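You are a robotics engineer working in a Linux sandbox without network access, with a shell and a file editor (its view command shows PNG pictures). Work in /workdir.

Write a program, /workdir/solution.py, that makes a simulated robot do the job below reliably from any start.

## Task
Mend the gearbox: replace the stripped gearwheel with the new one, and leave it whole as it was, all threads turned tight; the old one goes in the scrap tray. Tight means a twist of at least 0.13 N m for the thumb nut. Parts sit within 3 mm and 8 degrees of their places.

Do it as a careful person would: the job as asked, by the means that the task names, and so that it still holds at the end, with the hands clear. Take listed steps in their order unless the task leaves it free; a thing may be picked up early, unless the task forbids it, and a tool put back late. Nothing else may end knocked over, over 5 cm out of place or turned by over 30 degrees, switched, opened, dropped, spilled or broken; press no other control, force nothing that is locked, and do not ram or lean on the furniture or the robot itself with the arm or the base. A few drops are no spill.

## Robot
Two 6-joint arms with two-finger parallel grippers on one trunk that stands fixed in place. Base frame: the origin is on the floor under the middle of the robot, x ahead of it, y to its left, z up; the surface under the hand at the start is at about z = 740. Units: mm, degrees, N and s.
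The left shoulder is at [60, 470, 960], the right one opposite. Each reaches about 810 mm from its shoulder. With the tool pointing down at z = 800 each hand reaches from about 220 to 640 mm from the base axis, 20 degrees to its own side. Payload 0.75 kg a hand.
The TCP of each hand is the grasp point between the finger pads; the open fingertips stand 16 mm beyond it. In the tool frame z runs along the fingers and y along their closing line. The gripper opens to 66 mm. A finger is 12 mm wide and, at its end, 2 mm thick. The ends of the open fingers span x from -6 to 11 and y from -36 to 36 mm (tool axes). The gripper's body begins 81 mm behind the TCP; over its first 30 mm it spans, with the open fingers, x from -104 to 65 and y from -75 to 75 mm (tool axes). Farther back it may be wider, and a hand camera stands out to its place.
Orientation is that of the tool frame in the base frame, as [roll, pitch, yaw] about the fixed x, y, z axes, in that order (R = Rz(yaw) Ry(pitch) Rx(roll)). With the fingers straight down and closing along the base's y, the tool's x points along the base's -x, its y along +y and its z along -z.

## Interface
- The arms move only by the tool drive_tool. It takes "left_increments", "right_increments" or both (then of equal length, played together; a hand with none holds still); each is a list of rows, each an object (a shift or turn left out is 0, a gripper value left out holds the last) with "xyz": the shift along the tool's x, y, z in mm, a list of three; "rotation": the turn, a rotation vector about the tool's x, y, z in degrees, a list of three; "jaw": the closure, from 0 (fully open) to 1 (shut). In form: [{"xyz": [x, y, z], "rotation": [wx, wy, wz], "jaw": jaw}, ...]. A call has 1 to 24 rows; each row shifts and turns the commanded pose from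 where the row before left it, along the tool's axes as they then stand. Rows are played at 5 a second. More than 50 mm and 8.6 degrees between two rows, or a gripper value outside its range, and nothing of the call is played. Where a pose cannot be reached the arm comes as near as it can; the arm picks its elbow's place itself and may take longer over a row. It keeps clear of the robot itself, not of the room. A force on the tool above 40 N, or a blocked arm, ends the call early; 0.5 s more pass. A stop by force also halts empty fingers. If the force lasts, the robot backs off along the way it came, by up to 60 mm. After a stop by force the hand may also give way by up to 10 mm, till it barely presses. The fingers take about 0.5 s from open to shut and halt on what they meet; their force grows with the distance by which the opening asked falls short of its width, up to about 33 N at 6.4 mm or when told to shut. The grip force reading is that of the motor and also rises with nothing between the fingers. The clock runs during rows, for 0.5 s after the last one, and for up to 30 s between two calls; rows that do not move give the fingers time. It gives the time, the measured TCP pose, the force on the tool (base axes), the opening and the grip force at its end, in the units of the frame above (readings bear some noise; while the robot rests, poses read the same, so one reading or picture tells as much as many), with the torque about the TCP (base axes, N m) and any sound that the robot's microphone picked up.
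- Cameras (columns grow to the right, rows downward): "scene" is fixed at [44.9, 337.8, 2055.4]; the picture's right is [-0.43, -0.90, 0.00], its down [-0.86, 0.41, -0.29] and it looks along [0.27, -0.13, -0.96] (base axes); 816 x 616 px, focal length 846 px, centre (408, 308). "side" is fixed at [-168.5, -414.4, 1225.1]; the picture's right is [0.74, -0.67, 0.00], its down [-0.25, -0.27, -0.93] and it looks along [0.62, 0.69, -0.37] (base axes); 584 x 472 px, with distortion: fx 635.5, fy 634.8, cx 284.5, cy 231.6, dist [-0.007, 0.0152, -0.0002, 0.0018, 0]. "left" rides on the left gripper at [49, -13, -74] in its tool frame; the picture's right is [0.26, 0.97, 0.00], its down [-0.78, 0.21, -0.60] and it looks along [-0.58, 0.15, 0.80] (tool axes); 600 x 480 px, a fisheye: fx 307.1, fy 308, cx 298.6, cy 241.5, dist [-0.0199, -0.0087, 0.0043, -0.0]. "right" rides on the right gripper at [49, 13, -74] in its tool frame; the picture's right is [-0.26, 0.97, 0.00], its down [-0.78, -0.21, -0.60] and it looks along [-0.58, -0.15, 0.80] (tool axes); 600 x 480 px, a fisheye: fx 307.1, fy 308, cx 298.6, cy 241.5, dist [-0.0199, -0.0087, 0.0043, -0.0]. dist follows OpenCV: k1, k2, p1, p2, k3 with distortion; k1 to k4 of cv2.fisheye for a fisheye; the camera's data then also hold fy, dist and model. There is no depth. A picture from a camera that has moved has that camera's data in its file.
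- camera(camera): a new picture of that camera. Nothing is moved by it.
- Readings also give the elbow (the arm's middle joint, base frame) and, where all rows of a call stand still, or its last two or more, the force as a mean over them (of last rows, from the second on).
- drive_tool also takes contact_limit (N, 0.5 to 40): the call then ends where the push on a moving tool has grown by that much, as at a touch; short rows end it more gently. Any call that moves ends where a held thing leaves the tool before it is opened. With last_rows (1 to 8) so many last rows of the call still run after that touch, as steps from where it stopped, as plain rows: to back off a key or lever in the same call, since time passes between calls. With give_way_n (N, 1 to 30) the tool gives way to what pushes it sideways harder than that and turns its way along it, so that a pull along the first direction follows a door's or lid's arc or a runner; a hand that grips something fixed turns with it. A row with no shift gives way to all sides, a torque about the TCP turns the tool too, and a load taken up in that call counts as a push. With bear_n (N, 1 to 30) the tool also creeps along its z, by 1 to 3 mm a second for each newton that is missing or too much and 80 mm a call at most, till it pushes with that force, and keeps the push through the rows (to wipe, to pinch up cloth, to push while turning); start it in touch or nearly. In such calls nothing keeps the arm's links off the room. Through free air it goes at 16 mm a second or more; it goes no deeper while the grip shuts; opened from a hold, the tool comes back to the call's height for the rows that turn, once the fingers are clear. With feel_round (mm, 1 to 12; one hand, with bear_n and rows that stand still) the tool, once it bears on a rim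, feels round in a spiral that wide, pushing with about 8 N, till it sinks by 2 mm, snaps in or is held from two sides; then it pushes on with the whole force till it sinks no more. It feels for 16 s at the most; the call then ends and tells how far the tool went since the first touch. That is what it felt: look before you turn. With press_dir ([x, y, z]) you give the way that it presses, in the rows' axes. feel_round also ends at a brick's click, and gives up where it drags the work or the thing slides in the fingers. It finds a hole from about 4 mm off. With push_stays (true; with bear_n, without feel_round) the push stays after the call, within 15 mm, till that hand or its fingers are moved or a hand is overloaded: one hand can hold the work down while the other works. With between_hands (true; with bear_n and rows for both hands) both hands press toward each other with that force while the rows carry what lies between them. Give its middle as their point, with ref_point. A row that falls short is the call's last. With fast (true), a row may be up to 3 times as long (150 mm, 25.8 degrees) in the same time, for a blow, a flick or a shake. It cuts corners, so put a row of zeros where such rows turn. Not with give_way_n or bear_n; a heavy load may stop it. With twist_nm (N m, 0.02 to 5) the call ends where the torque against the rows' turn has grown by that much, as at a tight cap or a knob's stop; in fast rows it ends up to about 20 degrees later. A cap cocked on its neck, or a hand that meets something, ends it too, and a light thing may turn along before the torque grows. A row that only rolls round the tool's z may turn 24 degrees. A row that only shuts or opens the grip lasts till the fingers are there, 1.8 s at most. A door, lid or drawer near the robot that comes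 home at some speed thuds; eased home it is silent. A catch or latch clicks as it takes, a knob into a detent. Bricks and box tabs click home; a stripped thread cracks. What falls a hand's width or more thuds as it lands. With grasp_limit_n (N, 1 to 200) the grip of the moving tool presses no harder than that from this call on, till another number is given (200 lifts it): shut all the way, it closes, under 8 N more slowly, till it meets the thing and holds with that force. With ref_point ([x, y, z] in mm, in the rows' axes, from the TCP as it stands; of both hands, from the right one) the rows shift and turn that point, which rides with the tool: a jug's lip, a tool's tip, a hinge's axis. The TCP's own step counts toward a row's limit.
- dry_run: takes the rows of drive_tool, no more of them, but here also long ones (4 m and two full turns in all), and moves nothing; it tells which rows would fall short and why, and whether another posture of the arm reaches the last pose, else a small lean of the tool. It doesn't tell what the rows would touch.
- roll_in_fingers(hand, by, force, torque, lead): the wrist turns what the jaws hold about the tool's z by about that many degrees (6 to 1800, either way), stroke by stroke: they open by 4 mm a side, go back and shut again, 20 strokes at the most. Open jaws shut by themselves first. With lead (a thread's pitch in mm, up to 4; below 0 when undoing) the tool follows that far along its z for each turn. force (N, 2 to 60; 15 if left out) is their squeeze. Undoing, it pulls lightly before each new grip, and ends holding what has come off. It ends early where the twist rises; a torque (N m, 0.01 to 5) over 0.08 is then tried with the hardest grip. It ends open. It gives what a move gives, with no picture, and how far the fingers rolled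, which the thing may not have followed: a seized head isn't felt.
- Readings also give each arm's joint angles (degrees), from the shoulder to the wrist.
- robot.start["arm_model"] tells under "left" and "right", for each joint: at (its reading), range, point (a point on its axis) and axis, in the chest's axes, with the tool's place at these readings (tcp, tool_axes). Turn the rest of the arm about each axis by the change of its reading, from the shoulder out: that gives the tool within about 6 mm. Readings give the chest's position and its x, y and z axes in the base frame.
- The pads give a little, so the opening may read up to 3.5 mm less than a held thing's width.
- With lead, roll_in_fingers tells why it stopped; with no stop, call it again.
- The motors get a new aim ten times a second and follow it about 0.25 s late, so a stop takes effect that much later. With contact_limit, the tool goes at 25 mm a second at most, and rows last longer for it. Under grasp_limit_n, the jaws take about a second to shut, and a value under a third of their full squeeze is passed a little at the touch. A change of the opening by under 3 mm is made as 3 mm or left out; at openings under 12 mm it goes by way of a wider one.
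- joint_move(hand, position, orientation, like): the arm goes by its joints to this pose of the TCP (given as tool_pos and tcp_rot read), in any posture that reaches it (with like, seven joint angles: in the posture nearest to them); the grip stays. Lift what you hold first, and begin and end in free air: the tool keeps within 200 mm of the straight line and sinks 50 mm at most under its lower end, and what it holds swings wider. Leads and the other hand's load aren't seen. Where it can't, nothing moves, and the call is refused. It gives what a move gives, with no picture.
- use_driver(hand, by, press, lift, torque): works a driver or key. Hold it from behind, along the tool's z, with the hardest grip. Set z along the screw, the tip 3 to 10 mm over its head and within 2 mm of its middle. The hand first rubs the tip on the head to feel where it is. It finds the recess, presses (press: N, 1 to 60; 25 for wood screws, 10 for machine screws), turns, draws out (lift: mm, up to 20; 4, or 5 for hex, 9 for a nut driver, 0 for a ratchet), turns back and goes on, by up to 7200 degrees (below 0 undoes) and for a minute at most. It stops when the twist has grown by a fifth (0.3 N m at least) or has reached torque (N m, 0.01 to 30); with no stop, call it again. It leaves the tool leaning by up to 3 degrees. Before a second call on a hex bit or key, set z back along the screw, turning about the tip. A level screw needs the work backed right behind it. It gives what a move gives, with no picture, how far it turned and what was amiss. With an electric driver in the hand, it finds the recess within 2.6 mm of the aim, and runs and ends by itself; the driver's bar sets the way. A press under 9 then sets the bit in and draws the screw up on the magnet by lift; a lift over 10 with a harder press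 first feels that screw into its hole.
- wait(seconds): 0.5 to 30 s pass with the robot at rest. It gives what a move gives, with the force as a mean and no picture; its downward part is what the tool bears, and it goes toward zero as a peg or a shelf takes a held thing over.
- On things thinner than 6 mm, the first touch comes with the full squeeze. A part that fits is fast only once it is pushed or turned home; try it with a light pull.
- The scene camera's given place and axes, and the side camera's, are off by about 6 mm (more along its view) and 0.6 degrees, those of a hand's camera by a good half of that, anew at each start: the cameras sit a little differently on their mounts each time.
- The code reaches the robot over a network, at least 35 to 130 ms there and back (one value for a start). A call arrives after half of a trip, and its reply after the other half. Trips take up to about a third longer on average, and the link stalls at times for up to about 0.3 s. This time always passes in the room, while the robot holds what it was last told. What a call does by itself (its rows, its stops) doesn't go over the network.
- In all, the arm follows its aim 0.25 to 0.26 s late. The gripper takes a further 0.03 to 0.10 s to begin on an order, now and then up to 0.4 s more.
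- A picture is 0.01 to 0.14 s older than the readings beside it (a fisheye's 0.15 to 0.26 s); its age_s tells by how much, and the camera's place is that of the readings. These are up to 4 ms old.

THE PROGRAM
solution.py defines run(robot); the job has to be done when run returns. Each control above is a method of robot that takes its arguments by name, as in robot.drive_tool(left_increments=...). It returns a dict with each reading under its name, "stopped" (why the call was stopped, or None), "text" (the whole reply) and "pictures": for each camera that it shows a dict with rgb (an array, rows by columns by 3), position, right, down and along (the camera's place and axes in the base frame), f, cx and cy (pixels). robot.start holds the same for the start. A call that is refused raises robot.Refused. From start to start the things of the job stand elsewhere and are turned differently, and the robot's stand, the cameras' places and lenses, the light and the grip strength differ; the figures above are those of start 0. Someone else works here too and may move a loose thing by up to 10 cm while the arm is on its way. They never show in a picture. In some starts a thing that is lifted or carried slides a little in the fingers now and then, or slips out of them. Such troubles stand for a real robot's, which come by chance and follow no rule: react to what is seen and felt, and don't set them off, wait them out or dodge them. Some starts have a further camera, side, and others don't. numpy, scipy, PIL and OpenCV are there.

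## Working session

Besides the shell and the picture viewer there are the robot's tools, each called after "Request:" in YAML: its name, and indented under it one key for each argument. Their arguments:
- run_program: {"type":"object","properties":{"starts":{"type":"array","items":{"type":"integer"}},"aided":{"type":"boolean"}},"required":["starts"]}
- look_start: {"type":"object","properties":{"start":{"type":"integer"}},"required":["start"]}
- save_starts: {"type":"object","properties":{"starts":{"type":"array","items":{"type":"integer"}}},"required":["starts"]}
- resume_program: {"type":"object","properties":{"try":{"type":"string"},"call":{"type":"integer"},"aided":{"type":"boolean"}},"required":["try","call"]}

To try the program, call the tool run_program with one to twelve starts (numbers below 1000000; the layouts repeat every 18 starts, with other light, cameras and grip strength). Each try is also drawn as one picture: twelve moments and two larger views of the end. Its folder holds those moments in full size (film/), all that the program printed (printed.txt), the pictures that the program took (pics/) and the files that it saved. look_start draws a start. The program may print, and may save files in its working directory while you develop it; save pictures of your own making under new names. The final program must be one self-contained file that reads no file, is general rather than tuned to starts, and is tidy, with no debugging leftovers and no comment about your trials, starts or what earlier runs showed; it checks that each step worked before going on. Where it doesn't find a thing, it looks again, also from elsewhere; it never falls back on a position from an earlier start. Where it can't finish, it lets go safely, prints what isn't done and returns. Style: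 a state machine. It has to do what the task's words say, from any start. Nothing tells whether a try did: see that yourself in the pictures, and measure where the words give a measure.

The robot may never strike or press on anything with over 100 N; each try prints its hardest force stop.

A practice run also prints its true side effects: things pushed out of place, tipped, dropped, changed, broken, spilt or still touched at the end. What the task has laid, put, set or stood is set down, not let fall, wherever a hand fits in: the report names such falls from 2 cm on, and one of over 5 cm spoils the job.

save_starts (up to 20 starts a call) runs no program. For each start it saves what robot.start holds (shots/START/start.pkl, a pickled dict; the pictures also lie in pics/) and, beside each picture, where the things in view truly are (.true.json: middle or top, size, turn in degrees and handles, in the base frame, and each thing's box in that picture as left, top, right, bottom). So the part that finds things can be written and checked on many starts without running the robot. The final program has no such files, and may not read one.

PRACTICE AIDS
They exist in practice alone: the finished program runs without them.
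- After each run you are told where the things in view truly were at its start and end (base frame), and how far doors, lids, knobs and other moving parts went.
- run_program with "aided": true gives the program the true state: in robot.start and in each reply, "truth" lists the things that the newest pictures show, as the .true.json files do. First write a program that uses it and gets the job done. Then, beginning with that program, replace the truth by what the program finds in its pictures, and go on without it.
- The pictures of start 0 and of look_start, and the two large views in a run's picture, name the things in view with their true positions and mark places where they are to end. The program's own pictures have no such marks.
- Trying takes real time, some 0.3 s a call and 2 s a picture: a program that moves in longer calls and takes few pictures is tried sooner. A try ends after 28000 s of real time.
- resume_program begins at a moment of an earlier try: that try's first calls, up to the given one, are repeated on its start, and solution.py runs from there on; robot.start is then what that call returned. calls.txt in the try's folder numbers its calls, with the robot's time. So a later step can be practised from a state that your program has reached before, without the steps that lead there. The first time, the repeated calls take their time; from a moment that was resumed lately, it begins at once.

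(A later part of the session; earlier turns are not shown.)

Request:
run_program:
  starts: [0,1,2,3,4,5,7,8,9,11,12,13]
  aided: true

```text
start 0: the program ran to its end; ended at 1497 s after 722 calls; force stops 0; side effects: none; picture: runs/041_start0/film.png
truly, at the start (base frame, mm): gearbox bed middle [357.0, 122.0, 799.0], turned -65.0 degrees; idler gear middle [350.0, 137.0, 809.0], turned -65.0 degrees; gearwheel middle [414.0, 327.0, 757.0], turned 135.0 degrees; bearing bar middle [357.0, 122.0, 831.0], turned -65.0 degrees; thumb nut middle [330.0, 178.0, 843.0], turned -65.0 degrees; thumb nut middle [383.0, 66.0, 843.0], turned -65.0 degrees; stripped gearwheel middle [364.0, 106.0, 817.0], turned -65.0 degrees; scrap top [445.0, -42.0, 753.0], turned 149.0 degrees; scrap tray middle [445.0, -42.0, 760.0], turned 149.0 degrees; gearbox work board middle [388.0, 107.0, 744.0], turned -81.0 degrees; blue club t-shirt middle [514.0, -415.0, 775.0], its own corners (two of the hem, then the upper outer ends) [[539.0, -474.0, 741.0], [491.0, -424.0, 741.0], [525.0, -309.0, 741.0], [553.0, -390.0, 741.0]], the middle of its top edge [536.0, -399.0, 817.0], 17% lying open
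truly, at the end (base frame, mm): gearbox bed middle [357.0, 123.0, 799.0], turned -64.0 degrees; idler gear middle [349.0, 138.0, 809.0], turned -64.0 degrees; gearwheel middle [478.0, 406.0, 764.0], turned -25.0 degrees; bearing bar middle [357.0, 123.0, 831.0], turned -64.0 degrees; thumb nut middle [551.0, 396.0, 747.0], turned 51.0 degrees; thumb nut middle [384.0, 67.0, 843.0], turned -64.0 degrees; stripped gearwheel middle [364.0, 108.0, 817.0], turned -66.0 degrees; scrap top [445.0, -42.0, 753.0], turned 149.0 degrees; tape measure middle [700.0, 604.0, 773.0], turned -115.0 degrees; gearbox leaflet middle [704.0, 207.0, 873.0], turned -97.0 degrees; blue club t-shirt middle [514.0, -415.0, 775.0], its own corners (two of the hem, then the upper outer ends) [[539.0, -474.0, 741.0], [491.0, -424.0, 741.0], [525.0, -309.0, 741.0], [553.0, -390.0, 741.0]], the middle of its top edge [536.0, -399.0, 817.0], 17% lying open; enamel mug middle [800.0, 514.0, 780.0], turned -40.0 degrees; gearbox work board middle [388.0, 107.0, 744.0], turned -81.0 degrees; glue bottle middle [820.0, 614.0, 827.0], turned -80.0 degrees
!! 44 None ['heard: thud']
0 gear table [([455.0, 427.0, 748.0], 0)] -> [([488.0, 423.0, 748.0], 0)] 29 calls 
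!! 136 None ['heard: thud']
  trouble the left thumb nut is not where it was
  trouble the left thumb nut cannot be turned upright
  trouble the left thumb nut cannot be turned upright
1 nut table [([390.0, 457.0, 747.0], 180), ([384.0, 67.0, 843.0], 0)] -> [([551.0, 396.0, 747.0], 180), ([384.0, 67.0, 843.0], 0)] 340 calls LOST
!! 498 None ['heard: thud']
2 gear board [([367.0, 362.0, 752.0], 11)] -> [([537.0, 318.0, 748.0], 0)] 30 calls 
  trouble the new gearwheel cannot be found
  trouble the new gearwheel cannot be found
  trouble the new gearwheel is not where it seemed to be
5 gear box [([484.0, 134.0, 757.0], 180)] -> [([478.0, 406.0, 764.0], 90)] 164 calls LOST

start 1: the program ran to its end; ended at 1639 s after 835 calls; force stops 0; side effects: none; picture: runs/041_start1/film.png
truly, at the start (base frame, mm): gearbox bed middle [343.0, 23.0, 799.0], turned -62.0 degrees; idler gear middle [335.0, 38.0, 809.0], turned -62.0 degrees; gearwheel middle [495.0, 170.0, 753.0], turned -170.0 degrees; bearing bar middle [343.0, 23.0, 831.0], turned -62.0 degrees; thumb nut middle [314.0, 78.0, 843.0], turned -62.0 degrees; thumb nut middle [372.0, -32.0, 843.0], turned -62.0 degrees; stripped gearwheel middle [351.0, 8.0, 817.0], turned -62.0 degrees; scrap top [419.0, -137.0, 753.0], turned -113.0 degrees; scrap tray middle [419.0, -137.0, 760.0], turned -113.0 degrees; gearbox work board middle [389.0, 4.0, 744.0], turned -78.0 degrees; gearbox leaflet middle [719.0, -9.0, 873.0], turned -91.0 degrees
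truly, at the end (base frame, mm): gearbox bed middle [331.0, 61.0, 799.0], turned -62.0 degrees; idler gear middle [323.0, 76.0, 809.0], turned -63.0 degrees; gearwheel middle [363.0, 6.0, 858.0], turned 126.0 degrees; bearing bar middle [331.0, 61.0, 831.0], turned -62.0 degrees; thumb nut middle [488.0, 384.0, 753.0], turned -177.0 degrees; thumb nut middle [360.0, 6.0, 843.0], turned -62.0 degrees; stripped gearwheel middle [339.0, 46.0, 817.0], turned -62.0 degrees; scrap top [419.0, -137.0, 753.0], turned -113.0 degrees; tape measure middle [700.0, 554.0, 773.0], turned -115.0 degrees; enamel mug middle [800.0, 464.0, 780.0], turned -40.0 degrees; blue club t-shirt middle [514.0, -465.0, 775.0], its own corners (two of the hem, then the upper outer ends) [[538.0, -525.0, 741.0], [491.0, -474.0, 741.0], [525.0, -359.0, 741.0], [553.0, -440.0, 741.0]], the middle of its top edge [536.0, -449.0, 817.0], 17% lying open; glue bottle middle [820.0, 564.0, 827.0], turned -80.0 degrees; gearbox work board middle [389.0, 4.0, 744.0], turned -78.0 degrees; scrap tray middle [419.0, -137.0, 760.0], turned -113.0 degrees; gearbox leaflet middle [719.0, -9.0, 873.0], turned -91.0 degrees
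!! 86 None ['heard: thud']
0 gear table [([361.0, 409.0, 748.0], 0)] -> [([494.0, 410.0, 748.0], 0)] 27 calls 
!! 172 None ['heard: thud']
1 nut table [([408.0, 429.0, 747.0], 0), ([360.0, 6.0, 843.0], 0)] -> [([452.0, 308.0, 747.0], 0), ([360.0, 6.0, 843.0], 0)] 29 calls 
2 gear board [([310.0, 168.0, 757.0], 0)] -> [([444.0, 490.0, 748.0], 0)] 27 calls 
!! 271 None ['heard: thud']
3 nut board [([393.0, 191.0, 756.0], 0), ([360.0, 6.0, 843.0], 0)] -> [([287.0, 298.0, 747.0], 0), ([360.0, 6.0, 843.0], 0)] 27 calls 
4 nut box [([244.0, 37.0, 747.0], 0), ([360.0, 6.0, 843.0], 0)] -> [([289.0, 298.0, 747.0], 0), ([360.0, 6.0, 843.0], 0)] 32 calls 
  trouble the new gearwheel is not where it seemed to be
  trouble the new gearwheel is not where it seemed to be
  trouble the new gearwheel cannot be found
5 gear box [([363.0, 6.0, 858.0], 1)] -> [([363.0, 6.0, 858.0], 1)] 106 calls LOST
!! 497 None ['heard: thud']
  trouble the left thumb nut is not where it seemed to be
  trouble the left thumb nut cannot be turned upright
  trouble the left thumb nut is not where it was
6 nut table [([441.0, 335.0, 747.0], 180), ([360.0, 6.0, 843.0], 0)] -> [([488.0, 384.0, 753.0], 90), ([360.0, 6.0, 843.0], 0)] 334 calls LOST

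start 2: the program ran to its end; ended at 875 s after 479 calls; force stops 0; side effects: none; picture: runs/041_start2/film.png
truly, at the start (base frame, mm): gearbox bed middle [351.0, 24.0, 799.0], turned -75.0 degrees; idler gear middle [346.0, 41.0, 809.0], turned -75.0 degrees; gearwheel middle [490.0, 141.0, 757.0], turned -158.0 degrees; bearing bar middle [351.0, 24.0, 831.0], turned -75.0 degrees; thumb nut middle [334.0, 84.0, 843.0], turned -75.0 degrees; thumb nut middle [367.0, -35.0, 843.0], turned -75.0 degrees; stripped gearwheel middle [355.0, 8.0, 817.0], turned -75.0 degrees; scrap top [417.0, -156.0, 753.0], turned -91.0 degrees; scrap tray middle [417.0, -156.0, 760.0], turned -91.0 degrees; gearbox work board middle [381.0, 13.0, 744.0], turned -91.0 degrees
truly, at the end (base frame, mm): gearbox bed middle [330.0, 64.0, 799.0], turned -75.0 degrees; idler gear middle [326.0, 80.0, 809.0], turned -75.0 degrees; gearwheel middle [295.0, 310.0, 748.0], turned 165.0 degrees; bearing bar middle [330.0, 64.0, 831.0], turned -75.0 degrees; thumb nut middle [483.0, 390.0, 747.0], turned 116.0 degrees; thumb nut middle [347.0, 4.0, 843.0], turned -75.0 degrees; stripped gearwheel middle [335.0, 47.0, 817.0], turned -75.0 degrees; scrap top [417.0, -156.0, 753.0], turned -91.0 degrees; tape measure middle [650.0, 554.0, 773.0], turned -115.0 degrees; blue club t-shirt middle [464.0, -465.0, 775.0], its own corners (two of the hem, then the upper outer ends) [[488.0, -525.0, 741.0], [441.0, -474.0, 741.0], [475.0, -359.0, 741.0], [503.0, -440.0, 741.0]], the middle of its top edge [486.0, -449.0, 817.0], 17% lying open; enamel mug middle [750.0, 464.0, 780.0], turned -40.0 degrees; gearbox leaflet middle [665.0, 92.0, 873.0], turned -95.0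 degrees; glue bottle middle [770.0, 564.0, 827.0], turned -80.0 degrees; gearbox work board middle [381.0, 13.0, 744.0], turned -91.0 degrees; scrap tray middle [417.0, -156.0, 760.0], turned -91.0 degrees
0 gear table [([459.0, 375.0, 748.0], 0)] -> [([504.0, 416.0, 748.0], 0)] 29 calls 
!! 155 None ['heard: thud']
1 nut table [([313.0, 272.0, 753.0], 90), ([347.0, 4.0, 843.0], 0)] -> [([465.0, 355.0, 747.0], 0), ([347.0, 4.0, 843.0], 0)] 36 calls 
!! 213 None ['heard: thud']
2 gear board [([368.0, 196.0, 757.0], 0)] -> [([472.0, 496.0, 748.0], 0)] 32 calls 
3 nut board [([376.0, 198.0, 756.0], 0), ([347.0, 4.0, 843.0], 0)] -> [([427.0, 304.0, 747.0], 0), ([347.0, 4.0, 843.0], 0)] 27 calls 
4 nut box [([528.0, -36.0, 747.0], 180), ([347.0, 4.0, 843.0], 0)] -> [([430.0, 304.0, 747.0], 180), ([347.0, 4.0, 843.0], 0)] 28 calls 
5 gear box [([315.0, 92.0, 844.0], 0)] -> [([295.0, 310.0, 748.0], 0)] 27 calls 
6 nut table [([350.0, 349.0, 747.0], 180), ([347.0, 4.0, 843.0], 0)] -> [([483.0, 390.0, 747.0], 0), ([347.0, 4.0, 843.0], 0)] 64 calls

start 3: the program ran to its end; ended at 805 s after 441 calls; force stops 0; side effects: none; picture: runs/041_start3/film.png
truly, at the start (base frame, mm): gearbox bed middle [337.0, 58.0, 799.0], turned -82.0 degrees; idler gear middle [335.0, 75.0, 809.0], turned -82.0 degrees; gearwheel middle [460.0, 145.0, 757.0], turned 149.0 degrees; bearing bar middle [337.0, 58.0, 831.0], turned -82.0 degrees; thumb nut middle [329.0, 120.0, 843.0], turned -82.0 degrees; thumb nut middle [346.0, -3.0, 843.0], turned -82.0 degrees; stripped gearwheel middle [340.0, 42.0, 817.0], turned -82.0 degrees; scrap top [417.0, -159.0, 753.0], turned 156.0 degrees; scrap tray middle [417.0, -159.0, 760.0], turned 156.0 degrees; gearbox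 work board middle [391.0, -10.0, 744.0], turned -82.0 degrees; gearbox leaflet middle [702.0, 39.0, 873.0], turned -95.0 degrees
truly, at the end (base frame, mm): gearbox bed middle [329.0, 68.0, 799.0], turned -82.0 degrees; idler gear middle [327.0, 85.0, 809.0], turned -82.0 degrees; gearwheel middle [206.0, 47.0, 748.0], turned 46.0 degrees; bearing bar middle [329.0, 68.0, 831.0], turned -82.0 degrees; thumb nut middle [473.0, 395.0, 747.0], turned 161.0 degrees; thumb nut middle [337.0, 6.0, 843.0], turned -82.0 degrees; stripped gearwheel middle [332.0, 51.0, 817.0], turned -83.0 degrees; scrap top [417.0, -159.0, 753.0], turned 156.0 degrees; blue club t-shirt middle [464.0, -465.0, 775.0], its own corners (two of the hem, then the upper outer ends) [[488.0, -525.0, 741.0], [441.0, -474.0, 741.0], [475.0, -359.0, 741.0], [503.0, -440.0, 741.0]], the middle of its top edge [486.0, -449.0, 817.0], 17% lying open; tape measure middle [650.0, 554.0, 773.0], turned -115.0 degrees; enamel mug middle [750.0, 464.0, 780.0], turned -40.0 degrees; glue bottle middle [770.0, 564.0, 827.0], turned -80.0 degrees; scrap tray middle [417.0, -159.0, 760.0], turned 156.0 degrees
0 gear table [([433.0, 441.0, 748.0], 0)] -> [([487.0, 422.0, 748.0], 0)] 29 calls 
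!! 156 None ['heard: thud']
1 nut table [([355.0, 394.0, 747.0], 0), ([337.0, 6.0, 843.0], 0)] -> [([414.0, 315.0, 747.0], 0), ([337.0, 6.0, 843.0], 0)] 27 calls 
!! 205 None ['heard: thud']
2 gear board [([405.0, 196.0, 757.0], 0)] -> [([459.0, 502.0, 748.0], 0)] 27 calls 
3 nut board [([326.0, 165.0, 756.0], 0), ([337.0, 6.0, 843.0], 0)] -> [([436.0, 306.0, 747.0], 0), ([337.0, 6.0, 843.0], 0)] 28 calls 
4 nut box [([504.0, 119.0, 751.0], 40), ([337.0, 6.0, 843.0], 0)] -> [([473.0, 395.0, 747.0], 0), ([337.0, 6.0, 843.0], 0)] 42 calls 
  trouble the fingers have missed the new gearwheel
  trouble the fingers have missed the new gearwheel
  trouble the fingers have missed the new gearwheel
5 gear box [([206.0, 47.0, 748.0], 0)] -> [([206.0, 47.0, 748.0], 0)] 63 calls LOST

start 4: the program ran to its end; ended at 1115 s after 542 calls; force stops 0; side effects: gb gear is still touched; picture: runs/041_start4/film.png
truly, at the start (base frame, mm): gearbox bed middle [390.0, 69.0, 799.0], turned -71.0 degrees; idler gear middle [385.0, 85.0, 809.0], turned -71.0 degrees; gearwheel middle [512.0, 254.0, 757.0], turned -129.0 degrees; bearing bar middle [390.0, 69.0, 831.0], turned -71.0 degrees; thumb nut middle [371.0, 128.0, 843.0], turned -71.0 degrees; thumb nut middle [410.0, 10.0, 843.0], turned -71.0 degrees; stripped gearwheel middle [396.0, 53.0, 817.0], turned -71.0 degrees; scrap top [479.0, -106.0, 753.0], turned -83.0 degrees; scrap tray middle [479.0, -106.0, 760.0], turned -83.0 degrees; gearbox work board middle [419.0, 56.0, 744.0], turned -83.0 degrees
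truly, at the end (base frame, mm): gearbox bed middle [367.0, 102.0, 799.0], turned -70.0 degrees; idler gear middle [361.0, 118.0, 809.0], turned -70.0 degrees; gearwheel middle [158.0, 68.0, 60.0], turned 10.0 degrees; bearing bar middle [367.0, 102.0, 831.0], turned -70.0 degrees; thumb nut middle [493.0, 416.0, 747.0], turned 48.0 degrees; thumb nut middle [388.0, 44.0, 843.0], turned -70.0 degrees; stripped gearwheel middle [373.0, 86.0, 817.0], turned -70.0 degrees; scrap top [479.0, -106.0, 753.0], turned -83.0 degrees; tape measure middle [750.0, 554.0, 773.0], turned -115.0 degrees; blue club t-shirt middle [564.0, -465.0, 775.0], its own corners (two of the hem, then the upper outer ends) [[588.0, -525.0, 741.0], [541.0, -474.0, 741.0], [575.0, -359.0, 741.0], [603.0, -440.0, 741.0]], the middle of its top edge [586.0, -449.0, 817.0], 17% lying open; enamel mug middle [850.0, 464.0, 780.0], turned -40.0 degrees; gearbox work board middle [419.0, 56.0, 744.0], turned -83.0 degrees; glue bottle middle [870.0, 564.0, 827.0], turned -80.0 degrees
!! 59 None ['heard: thud']
0 gear table [([444.0, 453.0, 748.0], 0)] -> [([503.0, 441.0, 748.0], 0)] 30 calls 
!! 154 None ['heard: thud']
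1 nut table [([429.0, 465.0, 747.0], 0), ([388.0, 44.0, 843.0], 0)] -> [([447.0, 345.0, 747.0], 0), ([388.0, 44.0, 843.0], 0)] 31 calls 
!! 205 None ['heard: thud']
2 gear board [([354.0, 299.0, 753.0], 12)] -> [([463.0, 521.0, 748.0], 0)] 29 calls 
3 nut board [([437.0, 247.0, 756.0], 0), ([388.0, 44.0, 843.0], 0)] -> [([318.0, 329.0, 747.0], 0), ([388.0, 44.0, 843.0], 0)] 28 calls 
4 nut box [([367.0, 99.0, 843.0], 0), ([388.0, 44.0, 843.0], 0)] -> [([319.0, 329.0, 747.0], 0), ([388.0, 44.0, 843.0], 0)] 27 calls 
!! 350 None ['heard: thud']
  trouble the new gearwheel cannot be found
  trouble the new gearwheel cannot be found
  trouble the new gearwheel cannot be found
5 gear box [([157.0, 68.0, 61.0], 147)] -> [([158.0, 68.0, 60.0], 151)] 134 calls LOST
!! 502 None ['heard: thud']
6 nut table [([405.0, 335.0, 753.0], 90), ([388.0, 44.0, 843.0], 0)] -> [([493.0, 416.0, 747.0], 0), ([388.0, 44.0, 843.0], 0)] 36 calls

start 5: the program ran to its end; ended at 782 s after 465 calls; force stops 3, the hardest at 50 N; side effects: none; picture: runs/041_start5/film.png
truly, at the start (base frame, mm): gearbox bed middle [422.0, 58.0, 799.0], turned -128.0 degrees; idler gear middle [433.0, 71.0, 809.0], turned -128.0 degrees; gearwheel middle [489.0, 256.0, 757.0], turned -156.0 degrees; bearing bar middle [422.0, 58.0, 831.0], turned -128.0 degrees; thumb nut middle [460.0, 107.0, 843.0], turned -128.0 degrees; thumb nut middle [385.0, 9.0, 843.0], turned -128.0 degrees; stripped gearwheel middle [412.0, 44.0, 817.0], turned -128.0 degrees; scrap top [472.0, -118.0, 753.0], turned -108.0 degrees; gearbox work board middle [402.0, 26.0, 744.0], turned -90.0 degrees; scrap tray middle [472.0, -118.0, 760.0], turned -108.0 degrees; gearbox leaflet middle [653.0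, 168.0, 873.0], turned -90.0 degrees
truly, at the end (base frame, mm): gearbox bed middle [340.0, -23.0, 799.0], turned -120.0 degrees; idler gear middle [349.0, -8.0, 809.0], turned -121.0 degrees; gearwheel middle [442.0, 489.0, 748.0], turned -156.0 degrees; bearing bar middle [340.0, -23.0, 831.0], turned -120.0 degrees; thumb nut middle [185.0, 87.0, 747.0], turned -92.0 degrees; thumb nut middle [309.0, -77.0, 843.0], turned -120.0 degrees; stripped gearwheel middle [332.0, -38.0, 817.0], turned -121.0 degrees; scrap top [417.0, -199.0, 753.0], turned -104.0 degrees; tape measure middle [650.0, 554.0, 773.0], turned -115.0 degrees; blue club t-shirt middle [464.0, -465.0, 775.0], its own corners (two of the hem, then the upper outer ends) [[489.0, -525.0, 741.0], [441.0, -474.0, 741.0], [475.0, -359.0, 741.0], [503.0, -440.0, 741.0]], the middle of its top edge [486.0, -449.0, 817.0], 17% lying open; enamel mug middle [750.0, 464.0, 780.0], turned -40.0 degrees; glue bottle middle [770.0, 564.0, 827.0], turned -80.0 degrees; scrap tray middle [417.0, -199.0, 760.0], turned -104.0 degrees; gearbox leaflet middle [716.0, 164.0, 873.0], turned -101.0 degrees
!! 63 None ['heard: thud']
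0 gear table [([373.0, 444.0, 748.0], 0)] -> [([498.0, 415.0, 748.0], 0)] 27 calls 
!! 176 None ['heard: thud']
!! 217 stopped in row 6 (left hand): the force on the tool passed its limit at 40 N (the readings are from after the stop); the commanded pose is now the measured one []
  trouble the left arm was stopped: stopped in row 6 (left hand): the force on the tool passed its limit at 40 N (the readings are from after the stop); the commanded pose is now the measured one
1 nut table [([369.0, 420.0, 747.0], 180), ([377.0, 18.0, 843.0], 0)] -> [([478.0, 351.0, 747.0], 0), ([377.0, 18.0, 843.0], 0)] 84 calls 
!! 284 None ['heard: thud']
2 gear board [([366.0, 388.0, 748.0], 0)] -> [([442.0, 489.0, 748.0], 0)] 29 calls 
!! 337 None ['heard: thud']
  trouble the fingers have missed the left thumb nut
  trouble the fingers have missed the left thumb nut
!! 445 stopped in row 4 (left hand): the force on the tool passed its limit at 50 N (the readings are from after the stop); the commanded pose is now the measured one []
  trouble the left arm was stopped: stopped in row 4 (left hand): the force on the tool passed its limit at 50 N (the readings are from after the stop); the commanded pose is now the measured one
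3 nut board [([233.0, 101.0, 747.0], 180), ([377.0, 18.0, 843.0], 0)] -> [([185.0, 87.0, 747.0], 180), ([309.0, -77.0, 843.0], 0)] 112 calls LOST
!! 459 stopped in row 3 (left hand): the force on the tool passed its limit at 40 N (the readings are from after the stop); the commanded pose is now the measured one []

start 7: the program ran to its end; ended at 718 s after 412 calls; force stops 0; side effects: none; picture: runs/041_start7/film.png
truly, at the start (base frame, mm): gearbox bed middle [347.0, 99.0, 799.0], turned -55.0 degrees; idler gear middle [337.0, 112.0, 809.0], turned -55.0 degrees; gearwheel middle [501.0, 230.0, 757.0], turned -21.0 degrees; bearing bar middle [347.0, 99.0, 831.0], turned -55.0 degrees; thumb nut middle [311.0, 149.0, 843.0], turned -55.0 degrees; thumb nut middle [383.0, 48.0, 843.0], turned -55.0 degrees; stripped gearwheel middle [357.0, 85.0, 817.0], turned -55.0 degrees; scrap top [341.0, -84.0, 753.0], turned 92.0 degrees; scrap tray middle [341.0, -84.0, 760.0], turned 92.0 degrees; gearbox work board middle [352.0, 70.0, 744.0], turned -101.0 degrees; gearbox leaflet middle [696.0, 15.0, 873.0], turned -96.0 degrees
truly, at the end (base frame, mm): gearbox bed middle [347.0, 99.0, 799.0], turned -55.0 degrees; idler gear middle [337.0, 113.0, 809.0], turned -55.0 degrees; gearwheel middle [476.0, 501.0, 748.0], turned -107.0 degrees; bearing bar middle [347.0, 99.0, 831.0], turned -55.0 degrees; thumb nut middle [199.0, 52.0, 747.0], turned -24.0 degrees; thumb nut middle [383.0, 48.0, 843.0], turned -55.0 degrees; stripped gearwheel middle [357.0, 85.0, 817.0], turned -55.0 degrees; scrap top [341.0, -84.0, 753.0], turned 92.0 degrees; blue club t-shirt middle [464.0, -465.0, 775.0], its own corners (two of the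 hem, then the upper outer ends) [[488.0, -525.0, 741.0], [441.0, -474.0, 741.0], [475.0, -359.0, 741.0], [503.0, -440.0, 741.0]], the middle of its top edge [486.0, -449.0, 817.0], 17% lying open; gearbox work board middle [352.0, 70.0, 744.0], turned -101.0 degrees; scrap tray middle [341.0, -84.0, 760.0], turned 92.0 degrees
!! 44 None ['heard: thud']
0 gear table [([437.0, 406.0, 748.0], 0)] -> [([509.0, 415.0, 748.0], 0)] 27 calls 
1 nut table [([419.0, 439.0, 747.0], 0), ([383.0, 48.0, 843.0], 0)] -> [([470.0, 343.0, 747.0], 0), ([383.0, 48.0, 843.0], 0)] 29 calls 
!! 197 None ['heard: thud']
2 gear board [([400.0, 276.0, 757.0], 0)] -> [([476.0, 501.0, 748.0], 0)] 26 calls 
!! 244 None ['heard: thud']
3 nut board [([398.0, 259.0, 756.0], 0), ([383.0, 48.0, 843.0], 0)] -> [([467.0, 341.0, 747.0], 0), ([383.0, 48.0, 843.0], 0)] 31 calls 
!! 296 None ['heard: thud']
  trouble the fingers have missed the left thumb nut
  trouble the fingers have missed the left thumb nut
  trouble the fingers have missed the left thumb nut
4 nut box [([199.0, 52.0, 747.0], 180), ([383.0, 48.0, 843.0], 0)] -> [([199.0, 52.0, 747.0], 180), ([383.0, 48.0, 843.0], 0)] 97 calls LOST

start 8: the program ran to its end; ended at 1013 s after 467 calls; force stops 0; side effects: none; picture: runs/041_start8/film.png
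truly, at the start (base frame, mm): gearbox bed middle [427.0, 67.0, 799.0], turned -89.0 degrees; idler gear middle [427.0, 84.0, 809.0], turned -89.0 degrees; gearwheel middle [412.0, 219.0, 757.0], turned -49.0 degrees; bearing bar middle [427.0, 67.0, 831.0], turned -89.0 degrees; thumb nut middle [426.0, 129.0, 843.0], turned -89.0 degrees; thumb nut middle [429.0, 5.0, 843.0], turned -89.0 degrees; stripped gearwheel middle [428.0, 50.0, 817.0], turned -89.0 degrees; scrap top [472.0, -93.0, 753.0], turned 166.0 degrees; gearbox work board middle [430.0, 40.0, 744.0], turned -92.0 degrees; scrap tray middle [472.0, -93.0, 760.0], turned 166.0 degrees
truly, at the end (base frame, mm): gearbox bed middle [395.0, 87.0, 799.0], turned -108.0 degrees; idler gear middle [400.0, 103.0, 809.0], turned -108.0 degrees; gearwheel middle [89.0, 175.0, 54.0], turned -58.0 degrees; bearing bar middle [394.0, 87.0, 831.0], turned -108.0 degrees; thumb nut middle [461.0, 381.0, 753.0], turned -27.0 degrees; thumb nut middle [375.0, 28.0, 843.0], turned -108.0 degrees; stripped gearwheel middle [389.0, 71.0, 817.0], turned -108.0 degrees; scrap top [472.0, -93.0, 753.0], turned 166.0 degrees; gearbox work board middle [429.0, 40.0, 744.0], turned -93.0 degrees; scrap tray middle [472.0, -93.0, 760.0], turned 166.0 degrees; gearbox leaflet middle [722.0, 84.0, 873.0], turned -83.0 degrees; blue club t-shirt middle [514.0, -415.0, 775.0], its own corners (two of the hem, then the upper outer ends) [[538.0, -475.0, 741.0], [491.0, -424.0, 741.0], [525.0, -309.0, 741.0], [553.0, -390.0, 741.0]], the middle of its top edge [536.0, -399.0, 817.0], 17% lying open
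0 gear table [([376.0, 435.0, 748.0], 0)] -> [([496.0, 435.0, 748.0], 0)] 28 calls 
!! 182 None ['heard: thud']
  trouble the fingers have missed the left thumb nut
  trouble the left thumb nut is not where it seemed to be
  trouble the left thumb nut is not where it seemed to be
1 nut table [([390.0, 449.0, 747.0], 180), ([375.0, 28.0, 843.0], 0)] -> [([461.0, 381.0, 753.0], 90), ([375.0, 28.0, 843.0], 0)] 83 calls LOST
!! 286 None ['heard: thud']
2 gear board [([390.0, 259.0, 757.0], 0)] -> [([407.0, 318.0, 748.0], 0)] 32 calls 
!! 337 None ['heard: thud']
  trouble the new gearwheel cannot be found
  trouble the new gearwheel cannot be found
  trouble the new gearwheel is not where it seemed to be
5 gear box [([89.0, 175.0, 54.0], 0)] -> [([89.0, 175.0, 54.0], 0)] 126 calls LOST

start 9: the program ran to its end; ended at 1213 s after 584 calls; force stops 0; side effects: none; picture: runs/041_start9/film.png
truly, at the start (base frame, mm): gearbox bed middle [402.0, 69.0, 799.0], turned -81.0 degrees; idler gear middle [400.0, 86.0, 809.0], turned -81.0 degrees; gearwheel middle [550.0, 230.0, 757.0], turned 35.0 degrees; bearing bar middle [402.0, 69.0, 831.0], turned -81.0 degrees; thumb nut middle [393.0, 130.0, 843.0], turned -81.0 degrees; thumb nut middle [411.0, 8.0, 843.0], turned -81.0 degrees; stripped gearwheel middle [405.0, 52.0, 817.0], turned -81.0 degrees; scrap top [457.0, -85.0, 753.0], turned -96.0 degrees; scrap tray middle [457.0, -85.0, 760.0], turned -96.0 degrees; gearbox work board middle [434.0, 86.0, 744.0], turned -96.0 degrees; blue club t-shirt middle [514.0, -415.0, 775.0], its own corners (two of the hem, then the upper outer ends) [[538.0, -475.0, 741.0], [491.0, -424.0, 741.0], [525.0, -309.0, 741.0], [553.0, -390.0, 741.0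]], the middle of its top edge [536.0, -399.0, 817.0], 17% lying open
truly, at the end (base frame, mm): gearbox bed middle [378.0, 88.0, 799.0], turned -90.0 degrees; idler gear middle [378.0, 105.0, 809.0], turned -90.0 degrees; gearwheel middle [178.0, 106.0, 54.0], turned 78.0 degrees; bearing bar middle [378.0, 88.0, 831.0], turned -90.0 degrees; thumb nut middle [627.0, 42.0, 753.0], turned 122.0 degrees; thumb nut middle [377.0, 26.0, 843.0], turned -90.0 degrees; stripped gearwheel middle [378.0, 71.0, 817.0], turned -90.0 degrees; scrap top [455.0, -82.0, 753.0], turned -95.0 degrees; tape measure middle [700.0, 604.0, 773.0], turned -115.0 degrees; blue club t-shirt middle [514.0, -415.0, 775.0], its own corners (two of the hem, then the upper outer ends) [[538.0, -475.0, 741.0], [491.0, -424.0, 741.0], [525.0, -309.0, 741.0], [553.0, -390.0, 741.0]], the middle of its top edge [536.0, -399.0, 817.0], 17% lying open; enamel mug middle [800.0, 514.0, 780.0], turned -40.0 degrees; glue bottle middle [820.0, 614.0, 827.0], turned -80.0 degrees; gearbox work board middle [429.0, 89.0, 744.0], turned -95.0 degrees
!! 60 None ['heard: thud']
0 gear table [([376.0, 378.0, 748.0], 0)] -> [([516.0, 436.0, 748.0], 0)] 28 calls 
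!! 152 None ['heard: thud']
1 nut table [([360.0, 414.0, 747.0], 0), ([380.0, 25.0, 843.0], 0)] -> [([487.0, 370.0, 747.0], 0), ([380.0, 25.0, 843.0], 0)] 29 calls 
!! 201 None ['heard: thud']
2 gear board [([472.0, 257.0, 757.0], 0)] -> [([480.0, 506.0, 748.0], 0)] 26 calls 
!! 247 None ['heard: thud']
3 nut board [([407.0, 220.0, 756.0], 0), ([380.0, 25.0, 843.0], 0)] -> [([285.0, 312.0, 747.0], 0), ([380.0, 25.0, 843.0], 0)] 32 calls 
!! 300 None ['heard: thud']
  trouble the fingers have missed the left thumb nut
  trouble the left thumb nut cannot be found
  trouble the left thumb nut cannot be found
4 nut box [([582.0, 112.0, 753.0], 90), ([380.0, 25.0, 843.0], 0)] -> [([627.0, 42.0, 753.0], 90), ([377.0, 26.0, 843.0], 0)] 119 calls LOST
!! 444 None ['heard: thud, thud']
  trouble the new gearwheel cannot be found
  trouble the new gearwheel cannot be found
  trouble the new gearwheel cannot be found
5 gear box [([178.0, 106.0, 54.0], 180)] -> [([178.0, 106.0, 54.0], 180)] 136 calls LOST

start 11: the program ran to its end; ended at 1124 s after 555 calls; force stops 0; side effects: gb nut1 is still touched; picture: runs/041_start11/film.png
truly, at the start (base frame, mm): gearbox bed middle [407.0, 74.0, 799.0], turned -104.0 degrees; idler gear middle [411.0, 91.0, 809.0], turned -104.0 degrees; gearwheel middle [510.0, 122.0, 757.0], turned -79.0 degrees; bearing bar middle [406.0, 74.0, 831.0], turned -104.0 degrees; thumb nut middle [422.0, 134.0, 843.0], turned -104.0 degrees; thumb nut middle [391.0, 14.0, 843.0], turned -104.0 degrees; stripped gearwheel middle [402.0, 58.0, 817.0], turned -104.0 degrees; scrap top [459.0, -111.0, 753.0], turned -93.0 degrees; scrap tray middle [459.0, -111.0, 760.0], turned -93.0 degrees; gearbox work board middle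 [428.0, 59.0, 744.0], turned -93.0 degrees; blue club t-shirt middle [514.0, -415.0, 775.0], its own corners (two of the hem, then the upper outer ends) [[538.0, -475.0, 741.0], [491.0, -424.0, 741.0], [525.0, -309.0, 741.0], [553.0, -390.0, 741.0]], the middle of its top edge [536.0, -399.0, 817.0], 17% lying open
truly, at the end (base frame, mm): gearbox bed middle [382.0, 80.0, 799.0], turned -103.0 degrees; idler gear middle [386.0, 97.0, 809.0], turned -104.0 degrees; gearwheel middle [503.0, 398.0, 748.0], turned 116.0 degrees; bearing bar middle [382.0, 80.0, 831.0], turned -103.0 degrees; thumb nut middle [56.0, 153.0, 60.0], turned 12.0 degrees; thumb nut middle [368.0, 20.0, 843.0], turned -103.0 degrees; stripped gearwheel middle [378.0, 64.0, 817.0], turned -103.0 degrees; scrap top [459.0, -111.0, 753.0], turned -93.0 degrees; tape measure middle [700.0, 604.0, 773.0], turned -115.0 degrees; enamel mug middle [800.0, 514.0, 780.0], turned -40.0 degrees; blue club t-shirt middle [514.0, -415.0, 775.0], its own corners (two of the hem, then the upper outer ends) [[538.0, -475.0, 741.0], [491.0, -424.0, 741.0], [525.0, -309.0, 741.0], [553.0, -390.0, 741.0]], the middle of its top edge [536.0, -399.0, 817.0], 17% lying open; gearbox work board middle [428.0, 59.0, 744.0], turned -93.0 degrees; glue bottle middle [820.0, 614.0, 827.0], turned -80.0 degrees; gearbox leaflet middle [763.0, 60.0, 873.0], turned -95.0 degrees
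!! 59 stopped in row 5 (left hand): the held thing left the tool; the commanded pose is now the measured one ['heard: thud']
  trouble the left thumb nut is not where it seemed to be
  trouble the left thumb nut is not where it was
1 nut table [([403.0, 336.0, 747.0], 180), ([368.0, 20.0, 843.0], 0)] -> [([491.0, 390.0, 747.0], 0), ([368.0, 20.0, 843.0], 0)] 125 calls 
2 gear board [([448.0, 306.0, 753.0], 13)] -> [([492.0, 461.0, 748.0], 0)] 29 calls 
!! 329 None ['heard: thud']
3 nut board [([435.0, 305.0, 747.0], 0), ([368.0, 20.0, 843.0], 0)] -> [([470.0, 347.0, 747.0], 0), ([368.0, 20.0, 843.0], 0)] 29 calls 
!! 378 None ['heard: thud']
  trouble the left thumb nut is not where it seemed to be
  trouble the left thumb nut cannot be found
  trouble the left thumb nut cannot be found
4 nut box [([56.0, 153.0, 60.0], 130), ([368.0, 20.0, 843.0], 0)] -> [([56.0, 153.0, 60.0], 130), ([368.0, 20.0, 843.0], 0)] 126 calls LOST
5 gear box [([384.0, 66.0, 844.0], 0)] -> [([503.0, 398.0, 748.0], 0)] 27 calls

start 12: the program ran to its end; ended at 687 s after 400 calls; force stops 0; side effects: none; picture: runs/041_start12/film.png
truly, at the start (base frame, mm): gearbox bed middle [384.0, 77.0, 799.0], turned -83.0 degrees; idler gear middle [382.0, 94.0, 809.0], turned -83.0 degrees; gearwheel middle [411.0, 267.0, 757.0], turned 91.0 degrees; bearing bar middle [384.0, 77.0, 831.0], turned -83.0 degrees; thumb nut middle [377.0, 139.0, 843.0], turned -83.0 degrees; thumb nut middle [392.0, 15.0, 843.0], turned -83.0 degrees; stripped gearwheel middle [386.0, 60.0, 817.0], turned -83.0 degrees; scrap top [398.0, -131.0, 753.0], turned -100.0 degrees; scrap tray middle [398.0, -131.0, 760.0], turned -100.0 degrees; gearbox work board middle [389.0, 42.0,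 744.0], turned -100.0 degrees; gearbox leaflet middle [671.0, 192.0, 873.0], turned -90.0 degrees; blue club t-shirt middle [464.0, -415.0, 775.0], its own corners (two of the hem, then the upper outer ends) [[488.0, -475.0, 741.0], [441.0, -424.0, 741.0], [475.0, -309.0, 741.0], [503.0, -390.0, 741.0]], the middle of its top edge [486.0, -399.0, 817.0], 17% lying open
truly, at the end (base frame, mm): gearbox bed middle [374.0, 87.0, 799.0], turned -82.0 degrees; idler gear middle [372.0, 104.0, 809.0], turned -82.0 degrees; gearwheel middle [510.0, 403.0, 748.0], turned 91.0 degrees; bearing bar middle [374.0, 87.0, 831.0], turned -82.0 degrees; thumb nut middle [470.0, 327.0, 747.0], turned 157.0 degrees; thumb nut middle [382.0, 26.0, 843.0], turned -82.0 degrees; stripped gearwheel middle [376.0, 70.0, 817.0], turned -79.0 degrees; scrap top [398.0, -131.0, 753.0], turned -100.0 degrees; gearbox leaflet middle [671.0, 192.0, 873.0], turned -90.0 degrees; blue club t-shirt middle [464.0, -415.0, 775.0], its own corners (two of the hem, then the upper outer ends) [[488.0, -475.0, 741.0], [441.0, -424.0, 741.0], [475.0, -309.0, 741.0], [503.0, -390.0, 741.0]], the middle of its top edge [486.0, -399.0, 817.0], 17% lying open; gearbox work board middle [389.0, 41.0, 744.0], turned -100.0 degrees; tape measure middle [650.0, 604.0, 773.0], turned -115.0 degrees; enamel mug middle [750.0, 514.0, 780.0], turned -40.0 degrees; glue bottle middle [770.0, 614.0, 827.0], turned -80.0 degrees; scrap tray middle [398.0, -131.0, 760.0], turned -100.0 degrees
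!! 58 None ['heard: thud']
0 gear table [([405.0, 395.0, 748.0], 0)] -> [([507.0, 413.0, 748.0], 0)] 28 calls 
!! 151 None ['heard: thud']
1 nut table [([382.0, 381.0, 747.0], 0), ([382.0, 26.0, 843.0], 0)] -> [([467.0, 329.0, 747.0], 0), ([382.0, 26.0, 843.0], 0)] 36 calls 
!! 219 None ['heard: thud']
3 nut board [([397.0, 220.0, 756.0], 0), ([382.0, 26.0, 843.0], 0)] -> [([469.0, 328.0, 747.0], 0), ([382.0, 26.0, 843.0], 0)] 29 calls 
4 nut box [([476.0, 172.0, 756.0], 0), ([382.0, 26.0, 843.0], 0)] -> [([471.0, 328.0, 747.0], 0), ([382.0, 26.0, 843.0], 0)] 30 calls 
5 gear box [([504.0, 24.0, 757.0], 0)] -> [([510.0, 403.0, 748.0], 0)] 28 calls 
!! 366 None ['heard: thud']
6 nut table [([445.0, 279.0, 747.0], 0), ([382.0, 26.0, 843.0], 0)] -> [([470.0, 327.0, 747.0], 0), ([382.0, 26.0, 843.0], 0)] 30 calls

start 13: the program ran to its end; ended at 1255 s after 604 calls; force stops 0; side effects: none; picture: runs/041_start13/film.png
truly, at the start (base frame, mm): gearbox bed middle [386.0, -8.0, 799.0], turned -121.0 degrees; idler gear middle [395.0, 7.0, 809.0], turned -121.0 degrees; gearwheel middle [422.0, 205.0, 757.0], turned 141.0 degrees; bearing bar middle [386.0, -8.0, 831.0], turned -121.0 degrees; thumb nut middle [418.0, 46.0, 843.0], turned -121.0 degrees; thumb nut middle [354.0, -61.0, 843.0], turned -121.0 degrees; stripped gearwheel middle [377.0, -22.0, 817.0], turned -121.0 degrees; scrap top [395.0, -168.0, 753.0], turned 6.0 degrees; scrap tray middle [395.0, -168.0, 760.0], turned 6.0 degrees; gearbox work board middle [421.0, -19.0, 744.0], turned -91.0 degrees; blue club t-shirt middle [464.0, -465.0, 775.0], its own corners (two of the hem, then the upper outer ends) [[488.0, -525.0, 741.0], [441.0, -474.0, 741.0], [475.0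, -359.0, 741.0], [503.0, -440.0, 741.0]], the middle of its top edge [486.0, -449.0, 817.0], 17% lying open; gearbox leaflet middle [684.0, 8.0, 873.0], turned -83.0 degrees
truly, at the end (base frame, mm): gearbox bed middle [379.0, 50.0, 799.0], turned -132.0 degrees; idler gear middle [390.0, 62.0, 809.0], turned -132.0 degrees; gearwheel middle [467.0, 316.0, 748.0], turned -167.0 degrees; bearing bar middle [379.0, 50.0, 831.0], turned -132.0 degrees; thumb nut middle [189.0, 122.0, 747.0], turned 66.0 degrees; thumb nut middle [338.0, 3.0, 843.0], turned -132.0 degrees; stripped gearwheel middle [368.0, 37.0, 817.0], turned -132.0 degrees; scrap top [395.0, -167.0, 753.0], turned 6.0 degrees; blue club t-shirt middle [464.0, -465.0, 775.0], its own corners (two of the hem, then the upper outer ends) [[488.0, -525.0, 741.0], [441.0, -474.0, 741.0], [475.0, -359.0, 741.0], [503.0, -440.0, 741.0]], the middle of its top edge [486.0, -449.0, 817.0], 17% lying open; tape measure middle [650.0, 554.0, 773.0], turned -115.0 degrees; enamel mug middle [750.0, 464.0, 780.0], turned -40.0 degrees; gearbox work board middle [421.0, -18.0, 744.0], turned -91.0 degrees; gearbox leaflet middle [684.0, 8.0, 873.0], turned -83.0 degrees; glue bottle middle [770.0, 564.0, 827.0], turned -80.0 degrees; scrap tray middle [395.0, -167.0, 760.0], turned 6.0 degrees
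!! 59 None ['heard: thud']
0 gear table [([432.0, 413.0, 748.0], 0)] -> [([503.0, 421.0, 748.0], 0)] 29 calls 
!! 163 None ['heard: thud']
1 nut table [([364.0, 440.0, 747.0], 0), ([338.0, 3.0, 843.0], 0)] -> [([441.0, 309.0, 747.0], 0), ([338.0, 3.0, 843.0], 0)] 27 calls 
!! 212 None ['heard: thud']
  trouble the new gearwheel is not where it seemed to be
2 gear board [([345.0, 130.0, 757.0], 180)] -> [([484.0, 472.0, 748.0], 0)] 105 calls 
!! 338 None ['heard: thud']
3 nut board [([454.0, 422.0, 747.0], 180), ([338.0, 3.0, 843.0], 0)] -> [([474.0, 398.0, 747.0], 0), ([338.0, 3.0, 843.0], 0)] 65 calls 
!! 427 None ['heard: thud']
  trouble the left thumb nut is not where it seemed to be
  trouble the left thumb nut is not where it seemed to be
  trouble the left thumb nut cannot be found
4 nut box [([189.0, 122.0, 747.0], 0), ([338.0, 3.0, 843.0], 0)] -> [([189.0, 122.0, 747.0], 0), ([338.0, 3.0, 843.0], 0)] 119 calls LOST
5 gear box [([372.0, 36.0, 844.0], 0)] -> [([467.0, 316.0, 748.0], 0)] 31 calls
```

```bash
cd /workdir/runs; awk '/== D1/,/== J2/' 041_start0/log.txt | grep -v "fix \|score\|parking" | cut -c1-230 | head -70
```

```text
== D1 call 138 clock 243.70
   fallen left thumb nut [(1.0, array([375., 460., 753.]), 177), (0.99, array([375., 460., 753.]), 176), (0.99, array([375., 460., 754.]), 176)]
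   spot new gearwheel 0.83 [-7.77 -0.68  0.22 -0.35  0.1  -0.09]
   fallen left thumb nut [(0.9, array([377., 461., 752.]), 179), (0.9, array([377., 461., 752.]), 179), (0.9, array([377., 461., 752.]), 180)]
   grasp cost 176.20
   closer 0.80 [ 0.68 -0.2   1.07  5.87 -3.99 -0.01]
   closer 0.81 [ 0.24  0.17  0.75 -4.61  1.02 -0.19]
   grasp left thumb nut -76.66 -40 [-0.59 -0.09  0.48 -0.05  0.05  0.31]
   held 0.79 chg [-0.22 -0.1  -0.13 -0.01 -0.66  0.03] at [ 5.42 -0.21  7.32] 25.80
   held 0.74 chg [ 0.76  0.05 -1.28  1.13  2.52  0.8 ] at [ 6.18 -0.16  6.04] 25.80
   set down left thumb nut -83.30 192 429.81 [-0.48 -1.37 -1.32 -0.14  0.88 -1.61]
   fallen left thumb nut [(1.09, array([537., 399., 749.]), 171), (1.08, array([537., 399., 748.]), 170), (1.04, array([537., 399., 750.]), 177)]
   spot new gearwheel 0.81 [ 1.4   0.29  1.14  0.27 -0.2   0.  ]
   fallen left thumb nut [(1.04, array([539., 398., 752.]), 179), (1.04, array([539., 398., 752.]), 179), (1.04, array([539., 398., 752.]), 179)]
   grasp cost 402.70
   closer 0.76 [ 0.43  0.59  1.6   1.49 -0.03 -0.01]
   closer 0.10 [18.36 -3.99  9.06 -0.27 -3.48 -0.01]
TROUBLE the left thumb nut is not where it was
   fallen left thumb nut [(0.95, array([489., 371., 753.]), 170), (0.93, array([489., 371., 753.]), 170), (0.93, array([490., 370., 735.]), 0)]
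   spot new gearwheel 0.80 [ 0.72 -0.89  0.52  0.13 -0.08 -0.  ]
   fallen left thumb nut [(0.98, array([491., 370., 752.]), 180), (0.98, array([491., 370., 752.]), 180), (0.97, array([491., 370., 752.]), 180)]
   grasp cost 302.32
   closer 0.83 [ 1.01  0.95 -0.07  1.99 -4.74  0.02]
   closer 0.83 [ 0.89 -0.52  1.03  0.89  2.91  0.17]
   grasp left thumb nut -133.02 -40 [ 0.56 -0.16 -0.17 -0.17 -0.11  0.02]
   held 0.80 chg [-0.21  0.16  0.06  0.21 -0.4   0.15] at [5.42 0.17 6.47] 25.50
   held 0.77 chg [ 1.31 -0.25 -1.55  0.28 -0.2   0.21] at [ 6.73 -0.08  4.93] 25.50
   set down left thumb nut -98.30 186 426.93 [ 1.26 -1.15 -0.36 -0.2   0.51 -1.74]
   fallen left thumb nut [(1.14, array([540., 398., 750.]), 174), (1.12, array([540., 398., 750.]), 176), (1.11, array([540., 398., 750.]), 178)]
   spot new gearwheel 0.82 [ 0.25  0.08 -0.43 -0.11  0.11  0.  ]
   fallen left thumb nut [(1.04, array([540., 398., 752.]), 179), (1.03, array([540., 398., 752.]), 179), (1.03, array([540., 398., 752.]), 179)]
   grasp cost 403.14
   closer 0.77 [ 0.57  0.65  0.86  1.48 -1.41  0.01]
   closer 0.73 [-0.09 -0.51  0.99  0.79  0.25  0.01]
   grasp left thumb nut -83.54 0 [-0.07  0.28 -0.18 -0.05 -0.06 -0.38]
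   held 0.80 chg [-1.15  0.33  1.04  0.33 -0.74  0.  ] at [-0.62  0.15  2.57] 25.50
   held 0.81 chg [-0.14  0.1   0.34  0.52 -0.55 -0.  ] at [-0.76  0.26  2.9 ] 25.50
   set down left thumb nut -83.30 180 403.35 [ 0.17  0.64 -2.19 -0.17  0.13 -0.03]
   fallen left thumb nut [(1.09, array([539., 401., 748.]), 172), (1.08, array([538., 402., 750.]), 176), (1.07, array([538., 402., 750.]), 177)]
   spot new gearwheel 0.83 [ 0.11 -0.18  0.23  0.01  0.01 -0.  ]
   fallen left thumb nut [(0.98, array([539., 401., 752.]), 179), (0.98, array([539., 401., 752.]), 179), (0.98, array([539., 401., 752.]), 179)]
   grasp cost 402.97
   closer 0.79 [-0.21  0.22  0.75  1.16 -0.42  0.  ]
   closer 0.73 [0.16 0.06 0.9  1.26 0.77 0.02]
   grasp left thumb nut -83.16 0 [-0.08  0.4   0.07  0.16  0.06 -0.27]
   held 0.82 chg [-0.84  0.38  1.28  0.04 -1.34 -0.  ] at [-0.53  0.22  3.06] 25.50
   held 0.76 chg [-0.13  0.08  0.26  0.51 -0.85 -0.  ] at [-0.66  0.3   3.32] 25.50
   set down left thumb nut -83.30 180 403.39 [-3.94  1.63 -1.77  0.39  1.19 -0.23]
   fallen left thumb nut [(1.13, array([533., 403., 750.]), 175), (1.11, array([533., 403., 750.]), 177), (1.11, array([533., 403., 750.]), 176)]
   spot new gearwheel 0.83 [-0.77  0.67 -0.18  0.2   0.06  0.  ]
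   fallen left thumb nut [(1.03, array([535., 402., 752.]), 179), (1.02, array([535., 402., 752.]), 179), (1.02, array([535., 402., 752.]), 179)]
   grasp cost 402.23
   closer 0.79 [ 0.06  0.45  1.52  1.49 -0.99  0.  ]
   closer 0.72 [ 0.49 -0.73 -0.87 -0.3   0.32  0.  ]
   grasp left thumb nut -83.11 0 [-0.16  0.08  1.43 -0.26  0.02 -0.13]
   held 0.79 chg [-0.32  0.52  0.25  0.33 -0.08 -0.  ] at [0.66 0.22 3.37] 25.50
   held 0.80 chg [-0.17  0.06  0.31  0.58 -0.26 -0.01] at [0.5  0.28 3.69] 25.50
   set down left thumb nut -83.30 180 403.43 [ 0.97 -0.51 -2.04  0.01  0.27  0.07]
   fallen left thumb nut [(1.16, array([539., 401., 750.]), 176), (1.15, array([539., 401., 750.]), 176), (1.15, array([539., 401., 750.]), 176)]
   spot new gearwheel 0.80 [ 0.44 -0.49 -0.08 -0.12 -0.13 -0.  ]
   fallen left thumb nut [(1.02, array([540., 400., 752.]), 179), (1.02, array([540., 400., 751.]), 179), (1.01, array([540., 400., 752.]), 179)]
   grasp cost 403.13
   closer 0.78 [ 0.19  0.48  1.35  1.49 -1.65  0.01]
   closer 0.75 [ 0.14 -0.86 -0.29  0.26  0.47  0.01]
   grasp left thumb nut -83.26 0 [ 0.2  -0.05  1.44 -0.14  0.02 -0.06]
   held 0.77 chg [-0.42  0.68  0.29  0.47 -0.2  -0.  ] at [0.68 0.22 3.41] 25.50
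   held 0.80 chg [-0.1   0.07  0.24  0.39 -0.47 -0.  ] at [0.58 0.29 3.64] 25.50
   set down left thumb nut -83.30 180 403.49 [ 0.73 -0.5  -2.21 -0.53 -0.19  0.17]
TROUBLE the left thumb nut cannot be turned upright
   fallen left thumb nut [(1.2, array([539., 401., 749.]), 173), (1.16, array([539., 401., 749.]), 175), (1.15, array([539., 401., 750.]), 177)]
```

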